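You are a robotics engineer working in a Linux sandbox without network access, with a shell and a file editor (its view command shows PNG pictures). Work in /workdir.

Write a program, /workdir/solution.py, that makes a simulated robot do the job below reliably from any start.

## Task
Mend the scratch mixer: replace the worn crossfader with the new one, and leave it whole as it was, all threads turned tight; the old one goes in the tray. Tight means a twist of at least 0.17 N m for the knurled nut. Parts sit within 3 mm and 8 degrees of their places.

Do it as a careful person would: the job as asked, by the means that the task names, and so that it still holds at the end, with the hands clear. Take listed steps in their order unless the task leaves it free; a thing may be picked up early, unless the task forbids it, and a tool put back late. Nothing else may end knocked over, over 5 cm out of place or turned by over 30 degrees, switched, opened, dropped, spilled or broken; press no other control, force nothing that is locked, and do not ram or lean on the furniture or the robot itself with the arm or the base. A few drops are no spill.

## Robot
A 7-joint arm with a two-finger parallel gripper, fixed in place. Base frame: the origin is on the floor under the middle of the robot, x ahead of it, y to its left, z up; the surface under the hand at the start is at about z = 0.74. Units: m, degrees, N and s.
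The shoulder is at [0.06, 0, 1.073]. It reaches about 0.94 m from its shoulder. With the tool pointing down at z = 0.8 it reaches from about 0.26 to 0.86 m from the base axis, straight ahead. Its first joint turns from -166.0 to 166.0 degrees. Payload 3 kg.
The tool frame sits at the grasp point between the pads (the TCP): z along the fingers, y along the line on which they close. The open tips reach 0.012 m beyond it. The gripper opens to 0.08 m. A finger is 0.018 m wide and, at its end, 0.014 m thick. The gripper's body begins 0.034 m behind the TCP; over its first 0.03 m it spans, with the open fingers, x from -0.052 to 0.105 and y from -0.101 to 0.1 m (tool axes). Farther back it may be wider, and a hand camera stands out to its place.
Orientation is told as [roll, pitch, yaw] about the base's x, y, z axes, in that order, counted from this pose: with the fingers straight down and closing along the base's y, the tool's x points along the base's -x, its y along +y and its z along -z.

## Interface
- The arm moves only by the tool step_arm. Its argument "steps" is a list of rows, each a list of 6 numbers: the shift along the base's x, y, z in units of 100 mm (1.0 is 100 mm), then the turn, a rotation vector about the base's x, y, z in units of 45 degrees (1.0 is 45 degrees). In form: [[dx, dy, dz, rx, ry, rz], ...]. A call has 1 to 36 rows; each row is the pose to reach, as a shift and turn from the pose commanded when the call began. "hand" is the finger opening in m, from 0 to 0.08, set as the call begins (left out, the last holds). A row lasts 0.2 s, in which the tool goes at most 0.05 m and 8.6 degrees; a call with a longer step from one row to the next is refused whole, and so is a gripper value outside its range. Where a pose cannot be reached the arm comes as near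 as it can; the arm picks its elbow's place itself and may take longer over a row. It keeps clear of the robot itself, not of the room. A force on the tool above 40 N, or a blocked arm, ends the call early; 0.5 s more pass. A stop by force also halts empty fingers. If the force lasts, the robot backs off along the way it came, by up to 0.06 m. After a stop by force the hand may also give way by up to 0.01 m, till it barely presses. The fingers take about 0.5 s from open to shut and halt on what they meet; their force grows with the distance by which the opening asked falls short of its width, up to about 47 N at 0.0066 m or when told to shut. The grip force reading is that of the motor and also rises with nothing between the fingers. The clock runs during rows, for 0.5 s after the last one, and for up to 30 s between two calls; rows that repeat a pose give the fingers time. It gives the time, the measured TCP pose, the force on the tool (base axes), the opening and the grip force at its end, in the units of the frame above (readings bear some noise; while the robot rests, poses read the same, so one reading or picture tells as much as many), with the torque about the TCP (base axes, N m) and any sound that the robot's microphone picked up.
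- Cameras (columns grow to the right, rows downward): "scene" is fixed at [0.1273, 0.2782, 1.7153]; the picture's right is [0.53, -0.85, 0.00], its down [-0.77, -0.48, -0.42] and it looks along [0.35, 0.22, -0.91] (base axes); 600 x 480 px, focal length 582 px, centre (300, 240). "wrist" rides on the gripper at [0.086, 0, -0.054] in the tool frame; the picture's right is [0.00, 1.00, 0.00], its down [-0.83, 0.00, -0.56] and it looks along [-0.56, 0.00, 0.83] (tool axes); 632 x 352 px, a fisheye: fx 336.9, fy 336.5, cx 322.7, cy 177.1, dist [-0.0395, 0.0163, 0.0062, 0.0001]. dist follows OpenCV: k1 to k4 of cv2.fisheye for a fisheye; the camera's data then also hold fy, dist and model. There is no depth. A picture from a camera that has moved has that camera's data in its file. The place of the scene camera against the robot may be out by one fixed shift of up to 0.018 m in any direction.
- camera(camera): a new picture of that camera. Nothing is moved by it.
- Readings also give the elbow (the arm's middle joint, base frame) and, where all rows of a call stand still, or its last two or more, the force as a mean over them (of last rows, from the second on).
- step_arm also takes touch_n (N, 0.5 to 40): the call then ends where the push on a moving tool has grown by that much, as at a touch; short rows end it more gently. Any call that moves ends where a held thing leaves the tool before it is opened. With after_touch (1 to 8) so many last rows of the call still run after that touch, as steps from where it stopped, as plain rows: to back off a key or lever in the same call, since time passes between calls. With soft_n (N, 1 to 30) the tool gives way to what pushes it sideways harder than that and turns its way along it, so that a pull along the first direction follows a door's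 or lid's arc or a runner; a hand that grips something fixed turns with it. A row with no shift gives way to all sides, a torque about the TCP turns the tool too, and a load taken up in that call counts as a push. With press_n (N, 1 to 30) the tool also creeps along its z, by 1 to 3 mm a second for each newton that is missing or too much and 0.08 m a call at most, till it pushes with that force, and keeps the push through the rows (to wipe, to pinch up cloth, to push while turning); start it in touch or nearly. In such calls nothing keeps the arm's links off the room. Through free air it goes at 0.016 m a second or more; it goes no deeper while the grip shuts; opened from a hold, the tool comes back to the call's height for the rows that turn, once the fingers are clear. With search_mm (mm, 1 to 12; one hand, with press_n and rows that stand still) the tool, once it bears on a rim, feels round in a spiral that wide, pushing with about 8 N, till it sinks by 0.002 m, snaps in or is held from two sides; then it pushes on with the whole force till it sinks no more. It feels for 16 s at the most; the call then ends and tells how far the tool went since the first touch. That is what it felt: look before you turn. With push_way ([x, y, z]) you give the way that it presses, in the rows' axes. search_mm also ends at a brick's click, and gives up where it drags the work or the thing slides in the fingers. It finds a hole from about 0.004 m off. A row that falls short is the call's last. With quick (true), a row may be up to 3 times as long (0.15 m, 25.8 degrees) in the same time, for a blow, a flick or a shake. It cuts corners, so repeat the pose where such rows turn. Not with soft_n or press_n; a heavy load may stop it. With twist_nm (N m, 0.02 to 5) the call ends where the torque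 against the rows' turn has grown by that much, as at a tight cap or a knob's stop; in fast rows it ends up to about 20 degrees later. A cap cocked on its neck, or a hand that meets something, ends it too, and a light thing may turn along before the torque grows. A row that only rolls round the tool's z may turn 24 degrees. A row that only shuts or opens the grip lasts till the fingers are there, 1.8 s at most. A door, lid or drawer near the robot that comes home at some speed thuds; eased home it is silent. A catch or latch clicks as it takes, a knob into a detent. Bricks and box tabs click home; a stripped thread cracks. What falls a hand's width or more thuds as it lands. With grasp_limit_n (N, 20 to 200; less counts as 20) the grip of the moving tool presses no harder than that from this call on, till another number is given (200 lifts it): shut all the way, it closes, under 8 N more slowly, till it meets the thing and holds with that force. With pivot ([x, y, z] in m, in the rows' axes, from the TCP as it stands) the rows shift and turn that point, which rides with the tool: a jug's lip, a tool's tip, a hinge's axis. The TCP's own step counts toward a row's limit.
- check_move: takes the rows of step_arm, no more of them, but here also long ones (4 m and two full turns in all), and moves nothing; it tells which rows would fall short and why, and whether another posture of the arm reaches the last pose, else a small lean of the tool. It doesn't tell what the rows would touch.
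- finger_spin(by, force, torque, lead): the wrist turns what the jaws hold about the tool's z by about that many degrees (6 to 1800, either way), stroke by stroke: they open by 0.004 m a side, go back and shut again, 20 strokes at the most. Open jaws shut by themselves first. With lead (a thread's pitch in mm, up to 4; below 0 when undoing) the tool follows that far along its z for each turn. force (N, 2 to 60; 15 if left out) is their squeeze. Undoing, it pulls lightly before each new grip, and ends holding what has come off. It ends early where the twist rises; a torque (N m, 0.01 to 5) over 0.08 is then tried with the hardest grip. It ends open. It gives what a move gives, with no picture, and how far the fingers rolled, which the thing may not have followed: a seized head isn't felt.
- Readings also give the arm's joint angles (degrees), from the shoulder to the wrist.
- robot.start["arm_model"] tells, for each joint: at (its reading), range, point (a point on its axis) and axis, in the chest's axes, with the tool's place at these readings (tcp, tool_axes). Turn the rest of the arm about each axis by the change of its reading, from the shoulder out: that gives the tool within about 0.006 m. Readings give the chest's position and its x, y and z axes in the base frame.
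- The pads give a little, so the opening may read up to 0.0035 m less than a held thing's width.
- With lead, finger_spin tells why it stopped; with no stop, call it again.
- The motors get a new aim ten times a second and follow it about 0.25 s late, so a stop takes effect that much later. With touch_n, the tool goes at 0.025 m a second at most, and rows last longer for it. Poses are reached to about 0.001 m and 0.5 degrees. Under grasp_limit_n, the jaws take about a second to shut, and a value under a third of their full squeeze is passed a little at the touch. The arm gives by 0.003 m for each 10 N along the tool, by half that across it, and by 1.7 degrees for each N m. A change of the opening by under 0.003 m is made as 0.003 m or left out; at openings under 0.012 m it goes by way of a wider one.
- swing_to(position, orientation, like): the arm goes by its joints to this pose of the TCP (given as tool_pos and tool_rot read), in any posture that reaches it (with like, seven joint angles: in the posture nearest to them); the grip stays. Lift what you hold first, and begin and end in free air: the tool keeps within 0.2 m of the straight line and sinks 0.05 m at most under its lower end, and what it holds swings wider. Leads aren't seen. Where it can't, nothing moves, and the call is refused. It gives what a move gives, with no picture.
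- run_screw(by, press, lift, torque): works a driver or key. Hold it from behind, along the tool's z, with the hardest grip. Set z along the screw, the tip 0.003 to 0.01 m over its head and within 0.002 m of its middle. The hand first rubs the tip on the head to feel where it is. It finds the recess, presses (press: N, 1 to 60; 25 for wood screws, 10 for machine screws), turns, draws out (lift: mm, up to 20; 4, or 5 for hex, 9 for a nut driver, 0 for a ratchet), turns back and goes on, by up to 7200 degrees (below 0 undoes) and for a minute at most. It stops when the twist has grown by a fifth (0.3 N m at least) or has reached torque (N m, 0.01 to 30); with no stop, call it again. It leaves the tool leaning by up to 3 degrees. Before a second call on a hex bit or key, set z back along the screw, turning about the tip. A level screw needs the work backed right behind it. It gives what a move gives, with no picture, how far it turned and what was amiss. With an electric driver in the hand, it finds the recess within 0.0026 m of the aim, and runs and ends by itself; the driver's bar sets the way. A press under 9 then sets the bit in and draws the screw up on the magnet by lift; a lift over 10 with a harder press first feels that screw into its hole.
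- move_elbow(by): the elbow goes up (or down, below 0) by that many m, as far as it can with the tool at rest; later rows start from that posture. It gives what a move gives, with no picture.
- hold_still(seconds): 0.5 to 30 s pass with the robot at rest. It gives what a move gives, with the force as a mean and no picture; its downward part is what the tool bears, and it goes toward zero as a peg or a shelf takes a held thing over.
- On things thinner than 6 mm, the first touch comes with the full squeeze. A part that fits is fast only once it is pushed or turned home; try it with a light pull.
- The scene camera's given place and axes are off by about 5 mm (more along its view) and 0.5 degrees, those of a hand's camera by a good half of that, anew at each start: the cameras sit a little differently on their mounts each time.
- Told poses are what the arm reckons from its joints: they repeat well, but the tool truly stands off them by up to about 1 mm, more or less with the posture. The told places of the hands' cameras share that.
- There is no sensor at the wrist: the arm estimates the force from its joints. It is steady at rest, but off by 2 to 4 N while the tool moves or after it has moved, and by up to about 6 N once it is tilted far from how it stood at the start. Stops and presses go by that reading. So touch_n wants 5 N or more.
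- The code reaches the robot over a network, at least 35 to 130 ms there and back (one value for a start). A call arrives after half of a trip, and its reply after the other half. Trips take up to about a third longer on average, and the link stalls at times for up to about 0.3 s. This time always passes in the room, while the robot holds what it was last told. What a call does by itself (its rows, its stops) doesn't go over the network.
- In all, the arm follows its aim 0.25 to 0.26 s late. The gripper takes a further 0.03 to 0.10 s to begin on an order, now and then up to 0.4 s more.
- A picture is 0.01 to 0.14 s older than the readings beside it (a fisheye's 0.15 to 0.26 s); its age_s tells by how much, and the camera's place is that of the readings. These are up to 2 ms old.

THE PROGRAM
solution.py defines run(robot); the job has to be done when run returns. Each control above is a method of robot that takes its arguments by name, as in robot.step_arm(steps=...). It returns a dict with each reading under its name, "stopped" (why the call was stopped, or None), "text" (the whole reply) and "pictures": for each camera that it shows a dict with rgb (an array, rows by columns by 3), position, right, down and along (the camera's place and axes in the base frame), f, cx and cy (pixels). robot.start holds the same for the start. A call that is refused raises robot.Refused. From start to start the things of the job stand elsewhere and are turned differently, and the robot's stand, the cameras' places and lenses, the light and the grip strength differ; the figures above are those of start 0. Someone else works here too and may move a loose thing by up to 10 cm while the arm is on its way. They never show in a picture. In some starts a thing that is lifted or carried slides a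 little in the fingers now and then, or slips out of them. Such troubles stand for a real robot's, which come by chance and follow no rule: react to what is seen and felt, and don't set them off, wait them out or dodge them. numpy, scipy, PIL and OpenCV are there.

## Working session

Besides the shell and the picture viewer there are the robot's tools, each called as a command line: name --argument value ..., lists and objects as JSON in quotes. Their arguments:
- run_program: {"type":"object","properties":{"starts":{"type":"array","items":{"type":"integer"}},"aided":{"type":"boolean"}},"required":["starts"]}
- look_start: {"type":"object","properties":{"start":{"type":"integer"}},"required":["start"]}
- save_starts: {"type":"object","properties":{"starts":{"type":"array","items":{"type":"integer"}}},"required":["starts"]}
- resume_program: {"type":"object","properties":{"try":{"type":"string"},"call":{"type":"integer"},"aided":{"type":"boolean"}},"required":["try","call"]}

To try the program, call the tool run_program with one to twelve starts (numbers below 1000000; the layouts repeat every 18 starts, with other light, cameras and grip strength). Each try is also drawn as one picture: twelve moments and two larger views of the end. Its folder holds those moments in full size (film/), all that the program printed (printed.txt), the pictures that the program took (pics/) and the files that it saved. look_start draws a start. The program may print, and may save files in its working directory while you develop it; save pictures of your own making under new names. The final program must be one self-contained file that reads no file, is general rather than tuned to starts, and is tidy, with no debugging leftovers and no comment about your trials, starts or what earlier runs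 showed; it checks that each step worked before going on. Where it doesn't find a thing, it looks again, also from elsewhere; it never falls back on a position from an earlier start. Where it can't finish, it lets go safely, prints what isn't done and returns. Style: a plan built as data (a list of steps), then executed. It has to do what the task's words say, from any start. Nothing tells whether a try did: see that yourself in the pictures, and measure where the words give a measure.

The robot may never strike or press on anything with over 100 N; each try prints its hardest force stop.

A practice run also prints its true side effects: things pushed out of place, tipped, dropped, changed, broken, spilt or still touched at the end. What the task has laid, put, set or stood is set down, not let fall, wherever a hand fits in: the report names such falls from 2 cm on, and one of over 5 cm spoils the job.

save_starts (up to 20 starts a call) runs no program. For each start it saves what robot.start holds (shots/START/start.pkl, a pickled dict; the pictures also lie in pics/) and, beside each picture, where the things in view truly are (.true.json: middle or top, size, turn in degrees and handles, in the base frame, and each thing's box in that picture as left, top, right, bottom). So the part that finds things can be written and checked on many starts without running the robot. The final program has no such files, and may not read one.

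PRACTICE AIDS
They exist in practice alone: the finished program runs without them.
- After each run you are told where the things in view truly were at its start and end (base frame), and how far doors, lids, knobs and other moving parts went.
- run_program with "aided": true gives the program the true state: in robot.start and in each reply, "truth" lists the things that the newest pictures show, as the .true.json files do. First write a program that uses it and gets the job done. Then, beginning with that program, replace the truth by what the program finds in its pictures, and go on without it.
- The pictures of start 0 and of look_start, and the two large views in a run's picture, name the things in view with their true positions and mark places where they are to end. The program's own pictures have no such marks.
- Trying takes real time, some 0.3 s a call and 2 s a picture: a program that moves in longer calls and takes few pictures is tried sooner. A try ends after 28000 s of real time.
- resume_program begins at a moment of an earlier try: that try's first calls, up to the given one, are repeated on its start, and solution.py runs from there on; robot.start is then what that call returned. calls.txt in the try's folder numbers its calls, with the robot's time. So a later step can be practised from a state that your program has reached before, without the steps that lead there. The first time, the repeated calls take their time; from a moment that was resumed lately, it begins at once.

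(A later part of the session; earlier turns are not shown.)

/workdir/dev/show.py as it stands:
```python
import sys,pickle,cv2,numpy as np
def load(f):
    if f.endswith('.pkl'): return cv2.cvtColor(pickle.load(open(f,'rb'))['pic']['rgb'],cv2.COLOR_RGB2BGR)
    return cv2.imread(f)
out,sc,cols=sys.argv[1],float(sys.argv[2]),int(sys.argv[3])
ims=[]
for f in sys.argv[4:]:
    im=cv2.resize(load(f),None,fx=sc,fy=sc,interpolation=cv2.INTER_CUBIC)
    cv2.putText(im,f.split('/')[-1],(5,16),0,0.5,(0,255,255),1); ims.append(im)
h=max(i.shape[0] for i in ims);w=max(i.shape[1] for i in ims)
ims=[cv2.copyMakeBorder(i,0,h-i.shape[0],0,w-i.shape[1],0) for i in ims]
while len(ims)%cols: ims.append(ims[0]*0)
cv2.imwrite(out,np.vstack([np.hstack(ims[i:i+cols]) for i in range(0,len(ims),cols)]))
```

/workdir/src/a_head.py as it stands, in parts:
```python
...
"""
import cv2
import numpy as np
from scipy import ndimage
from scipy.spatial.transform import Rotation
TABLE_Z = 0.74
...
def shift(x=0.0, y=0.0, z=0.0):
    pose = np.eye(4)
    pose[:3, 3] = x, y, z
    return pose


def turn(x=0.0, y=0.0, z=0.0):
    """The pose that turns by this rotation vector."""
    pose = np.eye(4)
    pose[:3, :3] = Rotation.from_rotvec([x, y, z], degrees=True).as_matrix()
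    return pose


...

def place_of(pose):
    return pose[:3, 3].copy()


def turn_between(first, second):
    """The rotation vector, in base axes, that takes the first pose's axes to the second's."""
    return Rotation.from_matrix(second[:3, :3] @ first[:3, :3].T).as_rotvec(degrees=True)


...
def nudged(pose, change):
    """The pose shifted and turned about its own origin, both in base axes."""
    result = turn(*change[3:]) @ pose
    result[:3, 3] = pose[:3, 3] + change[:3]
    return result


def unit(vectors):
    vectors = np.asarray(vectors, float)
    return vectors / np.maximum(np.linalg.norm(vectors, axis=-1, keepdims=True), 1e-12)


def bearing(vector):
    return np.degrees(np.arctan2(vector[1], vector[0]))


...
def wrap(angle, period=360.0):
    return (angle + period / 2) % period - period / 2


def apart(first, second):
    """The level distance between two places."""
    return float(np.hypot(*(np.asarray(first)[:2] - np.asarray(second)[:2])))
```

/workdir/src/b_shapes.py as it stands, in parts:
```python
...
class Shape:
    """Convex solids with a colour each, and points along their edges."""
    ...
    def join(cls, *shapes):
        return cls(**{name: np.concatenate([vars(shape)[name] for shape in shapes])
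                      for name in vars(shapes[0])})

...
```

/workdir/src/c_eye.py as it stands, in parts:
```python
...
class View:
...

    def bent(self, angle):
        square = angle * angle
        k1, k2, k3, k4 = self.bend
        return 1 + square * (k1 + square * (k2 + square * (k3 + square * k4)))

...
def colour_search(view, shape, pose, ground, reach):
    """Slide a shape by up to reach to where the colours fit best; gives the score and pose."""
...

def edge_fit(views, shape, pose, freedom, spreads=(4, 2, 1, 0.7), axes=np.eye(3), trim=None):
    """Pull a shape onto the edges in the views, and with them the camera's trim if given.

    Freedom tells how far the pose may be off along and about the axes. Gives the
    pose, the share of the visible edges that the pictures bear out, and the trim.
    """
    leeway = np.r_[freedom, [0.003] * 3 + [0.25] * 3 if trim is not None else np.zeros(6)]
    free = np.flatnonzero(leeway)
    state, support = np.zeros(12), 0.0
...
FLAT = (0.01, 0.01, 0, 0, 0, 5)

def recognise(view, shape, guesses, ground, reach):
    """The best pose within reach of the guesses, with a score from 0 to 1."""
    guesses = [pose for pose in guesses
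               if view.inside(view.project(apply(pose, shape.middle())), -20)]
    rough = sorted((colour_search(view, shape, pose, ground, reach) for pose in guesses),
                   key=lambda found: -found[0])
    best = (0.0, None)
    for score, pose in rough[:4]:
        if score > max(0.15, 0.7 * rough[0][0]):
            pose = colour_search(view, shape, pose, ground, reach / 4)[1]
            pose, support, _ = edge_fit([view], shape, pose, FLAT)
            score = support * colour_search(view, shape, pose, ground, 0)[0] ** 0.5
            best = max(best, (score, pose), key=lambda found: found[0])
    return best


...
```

View /workdir/start0/pics/000_scene.png

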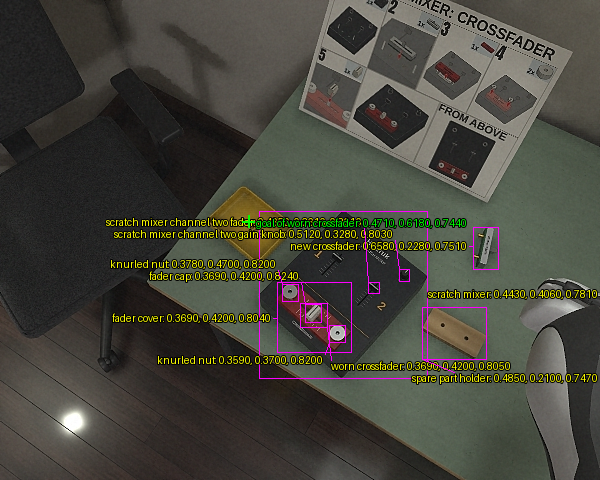

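```bash
cd /workdir && cat dev/e7.py dev/e8.py; cut -c1-330 runs/008_start0/printed.txt | head -50; cut -c1-400 runs/011_start0/printed.txt | head -40
```

```text
def H(a): return V(np.cos(np.radians(a)),np.sin(np.radians(a)),0)
Z=V(0,0,1)
def run(robot):
    a = Arm(robot)
    a.go(a.cp+V(0,0,0.02)); a.go(V(0.471,0.618,0.87),**Q); a.pic(tag='tr0')
    a.go(V(0.471,0.618,0.775)); a.go(V(0.471,0.618,0.755),step=0.004,touch_n=6); brief(a,'tray')
    a.go(hand=0.04); a.go(V(0.471,0.618,0.83),hold=1); a.pic(tag='tr1'); tru(a,'worn')
    a.go(V(0.471,0.618,0.90)); a.go(V(0.368,0.419,0.86),down(80),hold=1,**Q); a.pic(tag='so0')
    a.go(V(0.368,0.419,0.86),down(-10),hold=1,**Q); a.pic(tag='so1')
    a.go(V(0.368,0.419,0.92))
    n=V(0.658,0.228,0.751); u=H(13-90); b=n-0.003*u
    a.go(V(b[0],b[1],0.90),down(13),**Q); a.go(V(b[0],b[1],0.80),hold=1); a.pic(tag='n0')
    a.go(V(b[0],b[1],0.7665),hold=1); a.go(hand=0,grasp_limit_n=30); brief(a,'thick'); a.go(a.cp+0.03*Z,hold=1); a.pic(tag='n1'); tru(a,'new')
    S=V(0.70,0.12,0); yaw=10+180
    a.go(S+0.80*Z,down(100),**Q); a.go(S+0.80*Z,down(yaw),**Q); a.go(S+0.772*Z); a.go(S+0.76*Z,step=0.003,touch_n=6); brief(a,'set')
    a.go(hand=0.04); a.go(S+0.80*Z,hold=1); a.pic(tag='n2'); tru(a,'new')
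    t=a.truth['new crossfader']; n=V(*t['centre']); u=H(t['yaw']-90); b=n-0.003*u; yaw=t['yaw']-90
    R=lean(yaw,52); g=b+0.004*u; g[2]=0.757
    a.go(S+0.84*Z,down(100),hand=0.08,**Q); a.go(g+0.05*Z+0.02*u,R,hold=1,**Q); a.pic(tag='n3'); print(a.d.get('joint angles'))
    a.go(g+0.03*Z); a.go(g,step=0.005,touch_n=6,hold=1); brief(a,'tilted'); a.pic(tag='n4')
    a.go(hand=0,grasp_limit_n=40); brief(a,'ends'); a.go(g+0.05*Z,hold=1); a.pic(tag='n5'); tru(a,'new')
    N=V(0.36,0.13,0); yaw=110; R=lean(yaw,-38)
    a.go(g+0.1*Z); a.go(N+0.85*Z,down(110),step=0.05,turn=12,quick=True); 
    w=R@V(1,0,0); w[2]=0; w/=np.linalg.norm(w)
    g=N+w*0.006+(0.755+0.007+0.004)*Z
    a.go(g+0.04*Z,R,step=0.05,turn=12,quick=True,hold=1); brief(a); a.pic(tag='n6'); tru(a,'new'); print(a.d.get('joint angles'))
    a.go(g+0.008*Z); a.go(g-0.005*Z,step=0.002,touch_n=6); brief(a,'on nut'); a.pic(tag='n7'); tru(a,'new')
    a.go(hand=0.08); a.go(a.cp+0.04*Z,step=0.02); a.pic(tag='n8'); tru(a,'new','nut')
    t=a.truth['new crossfader']; c=V(*t['centre'])
    a.go(V(c[0],c[1],0.81),down(110),hand=0.04,hold=1,**Q); a.pic(tag='n9')
    yaw=wrap(t['yaw']-20,180)+20
    a.go(V(c[0],c[1],0.81),down(yaw),hold=1,**Q); a.pic(tag='n10')
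    a.go(V(c[0],c[1],0.769),step=0.02,hold=1); a.go(hand=0,grasp_limit_n=45); brief(a,'width'); a.go(a.cp+0.04*Z,hold=1); a.pic(tag='n11'); tru(a,'new','nut')
    a.go(V(c[0],c[1],0.87)); a.go(V(0.3665,0.418,0.87),down(80),**Q); a.go(V(0.3665,0.418,0.84),hold=1); a.pic(tag='n12'); tru(a,'new','mixer')
def H(a): return V(np.cos(np.radians(a)),np.sin(np.radians(a)),0)
Z=V(0,0,1)
def probe(a,P,ztop,zend,offs,tag,yaw):
    for o in offs:
        p=P+(H(yaw)*o[0]+H(yaw+90)*o[1])/1000
        a.go(V(p[0],p[1],ztop),down(yaw),step=0.02); a.go(V(p[0],p[1],zend),step=0.004,touch_n=7)
        print(tag,o,'dxy',np.round((a.p-P)[:2]*1000,1),'z',round(a.p[2]*1000,1),a.F,bool(a.d['stopped']),[l for l in a.d['text'].split('\n') if 'heard' in l])
        if o is not offs[-1]: a.go(V(a.cp[0],a.cp[1],ztop),step=0.02)
def run(robot):
    a = Arm(robot)
    P=V(0.3663,0.418,0)
    probe(a,P,0.823,0.812,[(0,1.2),(0,-1.2),(1.2,0),(-1.2,0),(0,2.2),(0,0)],'fader',80.2)
    for k in range(5):
        a.go(a.cp-0.002*Z,hold=1); brief(a,'push')
    a.go(hand=0.04); a.go(P+0.86*Z,hold=1); a.pic(tag='f1'); tru(a,'new')
    a.go(P+0.86*Z,down(-10),hold=1,**Q); a.pic(tag='f2')
    C=V(0.56,0.12,0); a.go(P+0.88*Z); a.go(C+0.88*Z,down(90),hand=0.06,**Q); a.go(C+0.80*Z,hold=1); a.pic(tag='c0'); a.go(C+0.755*Z,step=0.02,hold=1); a.go(hand=0,grasp_limit_n=35)
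    a.go(C+0.88*Z); a.go(P+0.88*Z,down(80),**Q); a.go(P+0.85*Z,hold=1); a.pic(tag='c1'); tru(a,'cover')
    probe(a,P,0.843,0.830,[(0,1.2),(0,-1.2),(1.2,0),(-1.2,0),(0,2.2),(0,0)],'cover',80.2)
    a.go(P+0.805*Z,step=0.004,touch_n=7); brief(a,'cover')
    a.go(hand=0.06); a.go(P+0.86*Z,hold=1); a.pic(tag='c2'); tru(a,'cover')
    N=V(0.4295,0.0985,0); a.go(P+0.88*Z); a.go(N+0.88*Z,down(30),hand=0.04,**Q); a.go(N+0.754*Z,hold=1); a.go(hand=0,grasp_limit_n=30)
    S=P+0.051*H(80.2); a.go(N+0.88*Z); a.go(S+0.88*Z,down(80),**Q); a.go(S+0.855*Z,hold=1); a.pic(tag='nu0'); tru(a,'nut')
    probe(a,S,0.840,0.828,[(0,1.2),(0,-1.2),(1.2,0),(-1.2,0),(0,2.2),(0,0)],'nut',80.2)
    a.pic(tag='nu1'); tru(a,'nut'); print(a.d['text'])
#tray t=369.0 p=[471.0, 618.0, 767.7] r=[-0.1, 0.1, 80.2] F=[0.9, 0.3, 1.0] M=[0.0, 0.05, -0.05] gap=21.3 g=47.1 stopped in row 4: the force on the tool changed by as much as was asked; the commanded pose now lies on the row's line, as far along as the tool got
   T worn crossfader [0.472, 0.619, 0.764] -100.0 0 [0.744, 0.784]
#thick t=383.9 p=[657.2, 231.0, 767.3] r=[0.2, 0.0, 12.7] F=[0.1, 1.7, 0.4] M=[0.03, -0.07, -0.03] gap=13.3 g=28.0 mean force: [0.21, 1.7, 0.37]
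   T new crossfader [0.658, 0.227, 0.781] 13.0 90 [0.769, 0.792]
#set t=390.9 p=[700.2, 120.8, 767.4] r=[-0.1, -0.1, -170.3] F=[0.4, 1.1, 0.4] M=[-0.22, 0.09, -0.12] gap=13.3 g=28.0 stopped in row 5: the force on the tool changed by as much as was asked; the commanded pose now lies on the row's line, as far along as the tool got
   T new crossfader [0.7, 0.123, 0.751] -170.0 90 [0.74, 0.762]
None
#tilted t=398.9 p=[700.6, 123.7, 758.8] r=[0.1, 51.8, 100.0] F=[1.2, 1.7, -0.2] M=[-0.09, 0.26, -0.11] gap=80.1 g=0.2 the forearm leant on something, up to 13 N
#ends t=399.9 p=[700.6, 123.7, 758.8] r=[0.2, 51.9, 100.1] F=[1.5, 1.3, 0.8] M=[-0.07, 0.3, -0.22] gap=73.5 g=38.6 mean force: [0.97, 1.92, 1.35] / the forearm leant on something, up to 12 N
   T new crossfader [0.7, 0.123, 0.799] -170.0 90 [0.788, 0.81]
# t=405.7 p=[362.4, 123.5, 805.8] r=[-0.2, -37.8, 110.4] F=[-0.4, 1.3, 0.3] M=[-0.14, -0.2, 0.08] gap=73.5 g=39.1 
   T new crossfader [0.36, 0.13, 0.806] -160.0 0 [0.786, 0.826]
None
#on nut t=408.4 p=[361.9, 123.5, 764.9] r=[-0.1, -37.8, 110.4] F=[0.3, 1.6, 0.3] M=[0.01, -0.13, 0.12] gap=73.5 g=39.1 stopped in row 7: the force on the tool changed by as much as was asked; the commanded pose now lies on the row's line, as far along as the tool got
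   T new crossfader [0.359, 0.13, 0.765] -160.0 0 [0.745, 0.785]
   T new crossfader [0.359, 0.132, 0.765] -160.0 0 [0.745, 0.785]
   T knurled nut [0.429, 0.098, 0.748] 90.0 0 [0.74, 0.755]
   T knurled nut [0.36, 0.131, 0.748] 120.0 0 [0.74, 0.755]
#width t=416.1 p=[359.1, 132.2, 768.7] r=[0.2, -0.2, 20.1] F=[0.1, 0.9, 1.0] M=[0.02, -0.06, 0.05] gap=21.3 g=46.5 mean force: [0.1, 0.98, 1.14]
   T new crossfader [0.359, 0.132, 0.805] -160.0 0 [0.785, 0.825]
   T knurled nut [0.429, 0.098, 0.748] 90.0 0 [0.74, 0.755]
   T knurled nut [0.36, 0.132, 0.748] 120.0 0 [0.74, 0.755]
   T scratch mixer [0.442, 0.405, 0.781] -100.0 0 [0.74, 0.823]
   T new crossfader [0.367, 0.418, 0.836] -101.0 0 [0.816, 0.856]
# t=525.9 p=[375.2, 469.2, 826.3] r=[0.0, -0.2, -50.3] F=[-0.4, 0.8, -0.5] M=[0.25, -0.06, -0.04] gap=23.8 g=27.3 
    nut [0.376, 0.469, 0.821] 12.0 mixer -100.0
#finger_spin t=544.5 p=[375.5, 469.0, 825.9] r=[0.0, 0.2, 109.2] F=[0.2, 1.4, -1.3] M=[-0.11, -0.13, -0.32] gap=37.8 g=0.0 mean force: [0.3, 1.3, -1.25] / fingers rolled: 136.0 / strokes: 3 / stopped: the twist at the wrist rose to the torque asked for
time_s: 544.5
tool_pos: [0.3755, 0.469, 0.8259]
tool_rot: [0.0, 0.2, 109.2]
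contact_force: [0.2, 1.4, -1.3]
mean force: [0.3, 1.3, -1.25]
moment: [-0.11, -0.13, -0.32]
finger_gap: 0.0378
grip_force: 0.0
joint angles: [26.1, 29.6, 29.0, 122.7, -25.8, 33.7, -35.4]
elbow: [0.239, 0.1319, 1.3121]
chest position: [0.0001, 0.0, 1.0731]
chest axes: [[1.0, 0.0, 0.0], [0.0, 1.0, 0.0], [0.0, 0.0, 1.0]]
fingers rolled: 136.0
strokes: 3
stopped: the twist at the wrist rose to the torque asked for
    nut [0.376, 0.469, 0.82] -129.0 mixer -100.0
#grip t=546.9 p=[375.0, 469.0, 825.9] r=[0.0, 0.3, 139.7] F=[2.8, 0.8, 1.2] M=[-0.25, 0.24, 0.04] gap=23.4 g=47.1 mean force: [2.05, 1.92, 0.37]
0 cmd 138.0 138.0 [-0.06, 0.05, 0.16] [1.0, -1.0, 1.1] None None
1 cmd 136.0 136.2 [0.04, 0.04, 0.07] [1.5, 0.7, 0.0] None None
    nut [0.376, 0.468, 0.82] -132.0 mixer -100.0
2 cmd 134.0 134.2 [-0.17, 0.17, 0.07] [1.8, 0.0, 1.1] None None
3 cmd 132.0 132.2 [0.26, -0.02, 0.09] [0.4, 0.2, 0.8] None None
4 cmd 130.0 130.3 [0.12, -0.03, 0.33] [0.7, -0.3, 0.6] None None
    nut [0.376, 0.469, 0.82] -138.0 mixer -100.0
5 cmd 128.0 128.3 [0.01, 0.04, 0.18] [0.7, 0.2, 0.9] None None
6 cmd 126.0 126.4 [-0.07, -0.26, 0.17] [-0.4, 1.6, 0.7] None None
7 cmd 124.0 124.3 [-0.23, 0.09, 0.06] [0.9, 2.5, -0.2] None None
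    nut [0.376, 0.469, 0.82] -143.0 mixer -100.0
8 cmd 119.0 119.5 [0.19, -0.27, 0.2] [0.9, 2.2, -0.6] None None
9 cmd 114.0 114.3 [0.07, 0.17, 0.17] [-0.1, 0.1, 0.7] None None
10 cmd 109.0 109.3 [0.01, 0.01, 0.23] [-0.4, -0.2, -0.3] None None
    nut [0.376, 0.469, 0.82] -150.0 mixer -100.0
11 cmd 104.0 104.2 [-0.01, -0.22, 0.13] [-0.5, 1.0, -0.4] None None
12 cmd 99.0 99.0 [0.0, -0.25, -0.01] [-0.1, -0.6, 0.9] None None
13 cmd 94.0 93.7 [-0.04, 0.03, -0.31] [1.2, 1.8, 0.8] None None
    nut [0.376, 0.469, 0.82] -151.0 mixer -100.0
#open t=567.1 p=[375.0, 469.3, 825.6] r=[0.0, 0.2, 93.7] F=[0.4, 1.3, 0.8] M=[0.05, -0.15, -0.13] gap=31.8 g=0.1 mean force: [0.48, 1.18, 0.77]
```

```bash
cd /workdir && cut -c1-420 runs/010_start0/printed.txt | head -40; cut -c1-300 runs/012_start0/printed.txt | head -30; python3 dev/show.py /tmp/a.png 0.75 3 runs/013_start1/{s0,s1,m0,m1,m2,m3,n0,t0,k1}.pkl
```

```text
#search t=425.8 p=[366.8, 419.7, 808.8] r=[0.1, 0.1, 79.8] F=[0.9, 1.4, 0.0] M=[-0.06, 0.19, 0.0] gap=21.3 g=46.9 mean force: [-1.34, 0.26, 10.26] / the tool went since the first touch: [0.0001, 0.0006, -0.0082] / heard: snap / stopped in row 5: it sank and bears again, or is held from two sides; the commanded pose is now the measured one
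#press t=427.4 p=[366.8, 419.8, 808.7] r=[0.0, 0.1, 79.8] F=[-4.4, -6.5, 25.4] M=[-0.06, 0.28, -0.08] gap=21.3 g=46.6 mean force: [-4.08, -6.03, 23.59]
#pull t=428.9 p=[366.8, 419.8, 808.7] r=[0.0, 0.1, 79.8] F=[-1.1, -1.3, 6.9] M=[-0.06, 0.17, -0.06] gap=21.3 g=46.9 
#push t=430.9 p=[366.9, 419.8, 808.8] r=[0.1, 0.1, 79.8] F=[0.8, 1.0, 1.3] M=[-0.07, 0.16, -0.11] gap=21.3 g=46.6 stopped in row 6: the force on the tool changed by as much as was asked; the commanded pose now lies on the row's line, as far along as the tool got
   T scratch mixer [0.442, 0.405, 0.781] -100.0 0 [0.74, 0.823]
   T new crossfader [0.367, 0.419, 0.805] -100.0 0 [0.785, 0.825]
#cover t=450.5 p=[366.3, 418.2, 809.2] r=[0.0, 0.1, 80.0] F=[-0.1, 1.8, 0.3] M=[0.04, -0.21, 0.0] gap=39.5 g=28.9 stopped in row 10: the force on the tool changed by as much as was asked; the commanded pose now lies on the row's line, as far along as the tool got
   T fader cover [0.367, 0.419, 0.804] -100.0 0 [0.795, 0.813]
#search t=470.1 p=[375.3, 469.2, 831.2] r=[0.3, 0.0, -160.0] F=[0.8, 1.1, 0.1] M=[-0.06, -0.12, -0.15] gap=23.8 g=28.0 mean force: [1.51, 1.0, 4.97] / the tool went since the first touch: [0.0009, 0.0001, -0.0041] / stopped in row 5: it sank and bears again, or is held from two sides; the commanded pose is now the measured one
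[9.2, 36.3, 46.4, 121.2, -42.2, 40.2, -115.8]
#turn0 t=475.2 p=[375.4, 468.6, 830.7] r=[0.0, 0.0, -49.5] F=[-0.1, 2.5, -0.6] M=[-0.33, -0.1, -0.18] gap=23.8 g=28.1 
#turn1 t=481.5 p=[375.2, 469.1, 829.5] r=[0.0, -0.1, -50.3] F=[-0.5, 1.6, 0.0] M=[0.06, -0.12, 0.08] gap=24.1 g=27.6 
#turn2 t=489.3 p=[375.2, 469.3, 829.4] r=[-0.1, -0.1, -50.0] F=[0.1, 2.1, -0.9] M=[-0.28, -0.05, -0.17] gap=24.1 g=27.6 
#turn3 t=495.9 p=[375.0, 469.3, 828.7] r=[0.0, 0.0, -50.2] F=[0.9, 0.2, -0.8] M=[0.05, 0.18, -0.04] gap=23.8 g=27.8 
#turn4 t=503.2 p=[375.5, 469.0, 828.2] r=[0.0, 0.0, -50.3] F=[-1.2, 1.0, 0.6] M=[-0.08, -0.14, -0.01] gap=24.1 g=27.4 
#turn5 t=509.6 p=[375.2, 469.4, 827.8] r=[0.0, -0.1, -50.2] F=[0.5, 1.0, 0.6] M=[0.18, -0.12, 0.09] gap=24.1 g=28.1 
#turn6 t=515.9 p=[375.2, 469.3, 827.0] r=[0.1, 0.2, -50.2] F=[-0.5, 3.8, 0.6] M=[-0.26, 0.05, 0.03] gap=23.8 g=27.6 
#turn7 t=520.9 p=[375.6, 469.0, 827.0] r=[-0.1, 0.1, 152.0] F=[-0.1, 1.5, 0.1] M=[-0.14, -0.02, -0.05] gap=24.1 g=27.6 stopped in row 5: the torque grew by the amount asked; the commanded pose is now the measured one
   T scratch mixer [0.441, 0.405, 0.781] -100.0 0 [0.74, 0.823]
   T knurled nut [0.376, 0.469, 0.821] -97.0 0 [0.814, 0.829]
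   T knurled nut [0.36, 0.132, 0.748] 120.0 0 [0.74, 0.755]
taken
0.032 [0.04, -0.17, 0.1, 0.05, -0.07, 0.15, -0.15, -0.03, -0.36, -0.05] -0.048999999999999995 [np.float64(-0.0), np.float64(0.3), np.float64(0.4), np.float64(0.2), np.float64(0.3), np.float64(0.4), np.float64(0.2), np.float64(0.0), np.float64(0.3), np.float64(0.1)] 0.22000000000000003
[-0.04, -0.05, -0.05, -0.05]
0.0 [0.31, 0.63, 0.29, 0.31, 0.14, 0.12, 0.24, 0.06, 0.11, 0.14] 0.23500000000000001 [np.float64(0.8), np.float64(0.9), np.float64(0.7), np.float64(0.6), np.float64(0.6), np.float64(0.5), np.float64(0.4), np.float64(0.2), np.float64(0.0), np.float64(0.3)] 0.5
[-0.02, -0.04, -0.08, -0.02]
   T knurled nut [0.376, 0.468, 0.82] -152.0 0 [0.813, 0.828]
   T knurled nut [0.36, 0.132, 0.748] 120.0 0 [0.74, 0.755]
   T fader cap [0.367, 0.418, 0.845] -100.0 0 [0.836, 0.853]
cap (0, 1.2) dxy [0.4 0.7] z 837.7 [0.  1.4 0.6] True None
cap (0, -1.2) dxy [-0.1  0.1] z 829.2 [-0.4  1.8  2.5] True None
cap (1.2, 0) dxy [ 1.2 -1.1] z 838.8 [-0.6  0.5  2.3] True None
cap (-1.2, 0) dxy [-0.6 -0.1] z 829.3 [0.2 1.1 1. ] True None
cap (0, 2.2) dxy [0.1 2. ] z 839.1 [1.2 1.5 0.4] True None
cap (0, 0) dxy [-0.6  0.5] z 829.1 [0.3 1.4 0.8] True None
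#search t=648.3 p=[366.4, 418.6, 829.2] r=[0.2, 0.1, -10.3] F=[0.1, 0.1, 1.4] M=[0.01, 0.09, -0.03] gap=14.7 g=27.0 mean force: [-1.65, -1.48, 7.42] / the tool went since the first touch: [-0.0015, -0.0013, -0.0098] / stopped in row 5: it sank and bears again, or is held from two sides; the commande
   T fader cap [0.367, 0.418, 0.824] -100.0 0 [0.815, 0.832]
```

View /tmp/a.png

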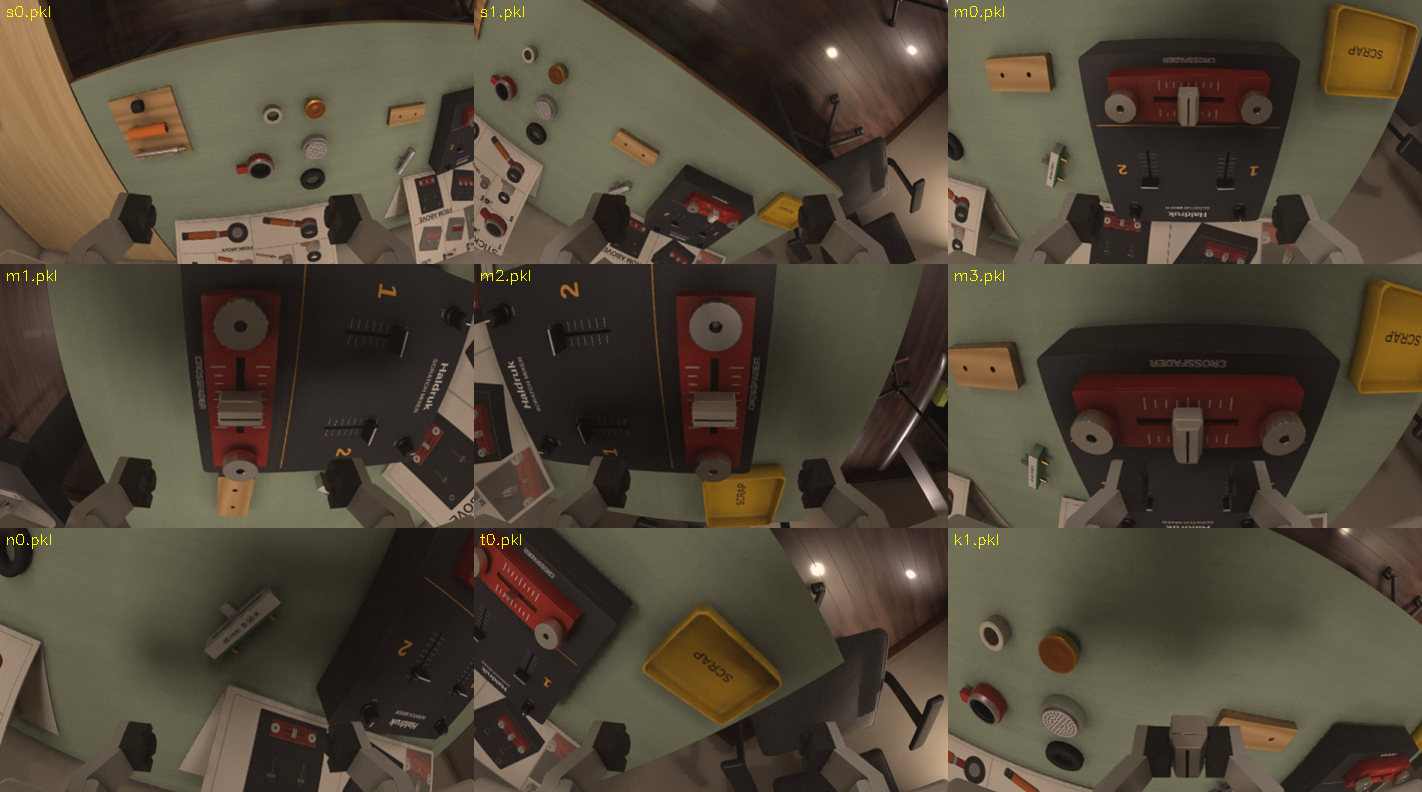

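```bash
cd /workdir && python3 - <<'EOF'
import re
p='src/a_head.py'; s=open(p).read()
s=s.replace('''import cv2
import numpy as np
''','''import copy
from collections import namedtuple

import cv2
import numpy as np
''')
s=s.replace('''def place_of(pose):
    return pose[:3, 3].copy()
''','''def place_of(pose):
    return pose[..., :3, 3].copy()
''')
s=s.replace('''def bearing(vector):
    return np.degrees(np.arctan2(vector[1], vector[0]))
''','''def bearing(vector):
    return np.degrees(np.arctan2(vector[..., 1], vector[..., 0]))
''')
s=s.replace('''    return float(np.hypot(*(np.asarray(first)[:2] - np.asarray(second)[:2])))
''','''    return np.linalg.norm(np.asarray(first)[..., :2] - np.asarray(second)[..., :2], axis=-1)


def raised(pose, by):
    return shift(z=by) @ pose


def at_least(pose, level):
    return raised(pose, max(0.0, level - pose[2, 3]))


def spun(pose, angle):
    """The pose turned about the upright through its own origin."""
    return nudged(pose, [0, 0, 0, 0, 0, angle])
''')
open(p,'w').write(s)

p='src/c_eye.py'; s=open(p).read()
s=s.replace('''    def bent(self, angle):''','''    def behind(self, shape):
        """The same picture, with one more thing in the way."""
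        view = copy.copy(self)
        view.screen, view.matches = Shape.join(self.screen, shape), {}
        return view

    def bent(self, angle):''')
s=s.replace('''            pose = colour_search(view, shape, pose, ground, reach / 4)[1]
            pose, support, _ = edge_fit([view], shape, pose, FLAT)
''','''            pose = max((colour_search(view, shape, spun(pose, angle), ground, reach / 4)
                        for angle in (0, -4, 4, -8, 8)), key=score_of)[1]
            pose, support, _ = edge_fit([view], shape, pose, FLAT)
''')
s=s.replace('''                   key=lambda found: -found[0])''','''                   key=score_of, reverse=True)''')
s=s.replace('''key=lambda found: found[0])''','''key=score_of)''')
s=s.replace('''def recognise(view''','''def score_of(found):
    return found[0]


def recognise(view''')
s=s.replace("spreads=(4, 2, 1, 0.7)","spreads=(6, 4, 2, 1, 0.7)")
open(p,'w').write(s)
EOF
cat > src/e_arm.py <<'EOF'


# ------------------------------------------------------------------ moving

DOWN = turn(y=180)
MIDDLE_YAW = 45  # the middle of the last joint's range, counted from the outward direction
CRUISE_Z = TABLE_Z + 0.125
TOUCH = 7
PITCH = 0.0008


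class Setback(Exception):
    """Something did not work out; the step may work when it is begun afresh."""


def tool_at(place, yaw, lean=0.0):
    """A tool pose. A lean above 0 turns the camera upward, one below 0 toward the table."""
    return shift(*place) @ turn(z=yaw) @ DOWN @ turn(y=lean)


def wind_of(tool):
    """How far the last joint is from the middle of its range."""
    return wrap(bearing(tool[..., :3, 1]) - 90 - bearing(place_of(tool)) - MIDDLE_YAW)


def yaw_of(tool):
    """The tool's yaw as the last joint reaches it, not wrapped."""
    return bearing(place_of(tool)) + MIDDLE_YAW + wind_of(tool)


def path(start, goal, step, swing):
    """Poses from start to goal, at most step and swing apart."""
    first, change = yaw_of(start), yaw_of(goal) - yaw_of(start)
    tilted = turn(z=-first) @ start
    tilt = turn_between(tilted, turn(z=-first - change) @ goal)
    way = place_of(goal) - place_of(start)
    count = max(np.linalg.norm(way) / step, (abs(change) + np.linalg.norm(tilt)) / swing)
    poses = []
    for part in np.linspace(0, 1, int(count) + 2)[1:]:
        poses.append(turn(z=first + part * change) @ turn(*(part * tilt)) @ tilted)
        poses[-1][:3, 3] = place_of(start) + part * way
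    return poses


def rows_for(start, poses):
    rows, before = [], np.zeros(3)
    for pose in poses:
        rotation = turn_between(start, pose)
        if np.linalg.norm(rotation - before) > 180:
            rotation -= 360 * unit(rotation)
        rows.append(np.r_[10 * (place_of(pose) - place_of(start)), rotation / 45].tolist())
        before = rotation
    return rows


class Arm:
    """The robot's controls in terms of tool poses. The aim is the pose last commanded."""

    def __init__(self, robot):
        self.robot = robot
        self.shoulder = np.array(robot.start["arm_model"]["joints"][1]["point"]) \
            + robot.start["chest position"]
        self.load = None
        self.note(robot.start)

    def note(self, reply, aim=None):
        """Take in the readings, and notice if the load has gone."""
        roll, pitch, yaw = reply["tool_rot"]
        self.pose = shift(*reply["tool_pos"]) @ turn(z=yaw) @ turn(y=pitch) @ turn(x=roll) @ DOWN
        self.gap, self.text = reply["finger_gap"], reply["text"]
        arrived = not reply["stopped"] and "out of reach" not in self.text
        self.aim = aim if arrived and aim is not None else self.pose
        if self.load and self.gap < self.load.grip.width - 0.004:
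            raise Setback(f"the {self.unload().name} slipped out of the fingers")
        return arrived

    def unload(self):
        part, self.load = self.load, None
        part.pose = self.pose @ part.hold
        return part

    def follow(self, poses, **options):
        """Go through the poses; tells whether nothing cut the move short."""
        for first in range(0, len(poses), 36):
            batch = poses[first:first + 36]
            reply = self.robot.step_arm(steps=rows_for(self.aim, batch), **options)
            if not self.note(reply, batch[-1]):
                return False
        return True

    def route(self, goal, step, swing):
        """The way to a pose over everything low, with a halt at each corner."""
        stops = [self.aim, at_least(self.aim, CRUISE_Z), at_least(goal, CRUISE_Z), goal]
        if apart(place_of(self.aim), place_of(goal)) < 0.015 \
                and np.linalg.norm(turn_between(self.aim, goal)) < 15:
            stops = [self.aim, goal]
        poses = []
        for start, end in zip(stops, stops[1:]):
            if not np.allclose(start, end):
                poses += path(start, end, step, swing) + [end]
        return poses or [goal]

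    def can_reach(self, goal):
        rows = rows_for(self.aim, self.route(goal, 0.15, 40))
        return "fall short" not in self.robot.check_move(steps=rows)["text"]

    def travel(self, goal, **options):
        step, swing = (0.03, 12) if self.load else (0.055, 18)
        if not self.follow(self.route(goal, step, swing), quick=True, **options):
            raise Setback("the arm did not get where it was sent")
        error = np.r_[place_of(self.pose) - place_of(goal), turn_between(goal, self.pose)]
        self.aim = nudged(goal, error / 2)

    def feel(self, goal, touch=TOUCH):
        """Go straight and slowly to a pose; tells whether something was met on the way."""
        start = self.aim
        if self.follow(path(start, goal, 0.005, 5), touch_n=touch):
            return False
        if "on the row's line" in self.text:
            way = unit(place_of(goal) - place_of(start))
            self.aim = shift(*way * (way @ (place_of(self.pose) - place_of(start)))) @ start
        return True

    def rise(self, by):
        goal = raised(self.aim, by)
        return self.follow(path(self.aim, goal, 0.015, 5) + [goal])

    def press(self, force, **options):
        rows = rows_for(self.aim, [self.aim] * 5)
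        self.note(self.robot.step_arm(steps=rows, press_n=force, push_way=[0, 0, -1], **options))

    def fingers(self, opening, force=200):
        self.follow([self.aim], hand=opening, grasp_limit_n=force)

    def roll(self, wind, opening):
        """Set the fingers, then roll the tool to a wind; shut fingers follow a nut's thread."""
        angle = wind - wind_of(self.aim)
        rise = PITCH * angle / 360 if opening < 0.024 else 0.0
        goal = raised(spun(self.aim, angle), rise)
        poses = [self.aim] + path(self.aim, goal, 0.01, 23.5)
        self.follow(poses, hand=opening, grasp_limit_n=200, quick=True)

    def spin_tight(self, torque):
        """Do up the nut between the fingers; tells whether it took that torque."""
        self.note(self.robot.finger_spin(by=360, force=25, torque=torque, lead=1000 * PITCH))
        return "rose to the torque" in self.text

    def picture(self, camera):
        return self.robot.camera(camera=camera)["pictures"][camera]
EOF
python3 -c "
import pickle
s=pickle.load(open('shots/0/start.pkl','rb'))
print(s['arm_model'])
"; cat runs/014_start0/log.txt | cut -c1-260 | head -20; grep -h "out of reach" -r runs/*/printed.txt | head -3 | cut -c1-600
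```

```text
{'at': [13.74, -36.55, 0.75, 149.14, 0.44, 67.42, 14.1], 'range': [[-164.0, 164.0], [-99.0, 99.0], [-164.0, 164.0], [6.0, 174.0], [-164.0, 164.0], [-33.0, 179.0], [-209.0, 119.0]], 'point': [[0.06, 0.0, 0.0], [0.06, 0.0, 0.0], [-0.1228, -0.0447, 0.2539], [-0.0587, -0.0279, 0.303], [0.3157, 0.0672, 0.2316], [0.3157, 0.0672, 0.2316], [0.401, 0.0887, 0.1246]], 'axis': [[0.0, 0.0, 1.0], [-0.2375, 0.9714, 0.0], [-0.5785, -0.1414, 0.8034], [-0.2477, 0.9688, -0.0078], [0.8952, 0.2258, -0.3842], [-0.2448, 0.9696, -0.0007], [-0.0002, -0.0008, -1.0]], 'slides': [False, False, False, False, False, False, False], 'tcp': [0.4009, 0.0886, 0.0246], 'tool_axes': [[-1.0, -0.0013, 0.0002], [-0.0013, 1.0, -0.0008], [-0.0002, -0.0008, -1.0]]}
plain {'stopped': None, 'text': 'every row is in reach', 'every row is in reach': '', 'truth': [{'name': 'scratch mixer', 'centre': [0.443, 0.406, 0.781], 'size': [0.19, 0.22, 0.083], 'yaw': -101.0, 'tilt': 0, 'foot_top_z': [0.74, 0.823]}, {'name': 'fader cove
pick 0.42 -120 every row is in reach
pick 0.42 -105 every row is in reach
pick 0.42 -90 every row is in reach
pick 0.42 -70 every row is in reach
pick 0.42 -45 every row is in reach
pick 0.42 -20 every row is in reach
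pick 0.42 180 would fall short: row 9, 10 (row 9: joint 5 at its end (1 is at the shoulder); short by 0.008 m and 7.0 degrees; no clear posture reaches the last pose from here; it does with the tool turned by [9.0, 2.0, 12.0] degrees about the base axes)
pick 0.42 200 would fall short: row 9, 10 (row 9: the arm would meet the robot's body; short by 0.021 m and 22.0 degrees; another posture of the arm reaches the last pose)
pick 0.55 -120 every row is in reach
pick 0.55 -105 every row is in reach
pick 0.55 -90 every row is in reach
pick 0.55 -70 every row is in reach
pick 0.55 -45 every row is in reach
pick 0.55 -20 every row is in reach
pick 0.55 180 would fall short: row 10 (row 10: joint 5 at its end (1 is at the shoulder); short by 0.047 m and 0.0 degrees; no clear posture reaches the last pose from here; it does with the tool turned by [9.0, 2.0, 12.0] degrees about the base axes)
pick 0.55 200 every row is in reach
pick 0.7 -120 every row is in reach
pick 0.7 -105 every row is in reach
pick 0.7 -90 every row is in reach
##  time_s: 14.3 | tool_pos: [0.7118, 0.5383, 0.9998] | tool_rot: [0.1, -18.3, -0.9] | contact_force: [-0.1, 0.5, -1.3] | moment: [0.04, -0.17, 0.07] | finger_gap: 0.0801 | grip_force: 0.0 | joint angles: [36.7, 69.2, 22.1, 24.4, -34.1, 75.6, 48.5] | out of reach, approached as far as the arm can: row 10 (row 10: the arm is stretched; short by 0.035 m and 2.0 degrees) | joints allow a turn about the tool's z of: [70.0, -260.0]
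## th -40 time_s: 51.3 | pos: [0.6205, 0.1106, 0.7943] | rot: [-0.3, -39.9, 0.3] | force: [-1.2, -2.0, 2.1] | moment: [0.05, 0.09, 0.21] | finger_gap: 0.0799 | grip_force: 0.0 | joint angles: [39.7, 41.1, -26.8, 137.7, -3.0, -33.0, 27.5] | out of reach, approached as far as the arm can: row 18 (row 18: joint 6 at its end (1 is at the shoulder); short by 0.004 m and 0.0 degrees) | err [0. 0. 0.] STOP None
## th -45 time_s: 54.2 | pos: [0.6206, 0.1106, 0.8568] | rot: [-0.4, -44.5, 0.1] | force: [-1.4, -2.0, 2.0] | moment: [0.1, -0.03, 0.18] | finger_gap: 0.0799 | grip_force: 0.0 | joint angles: [46.7, 33.5, -33.4, 142.5, -0.5, -33.0, 25.3] | out of reach, approached as far as the arm can: row 2 (row 2: joint 6 at its end (1 is at the shoulder); short by 0.004 m and 0.0 degrees) | err [0. 0. 0.] STOP None
```

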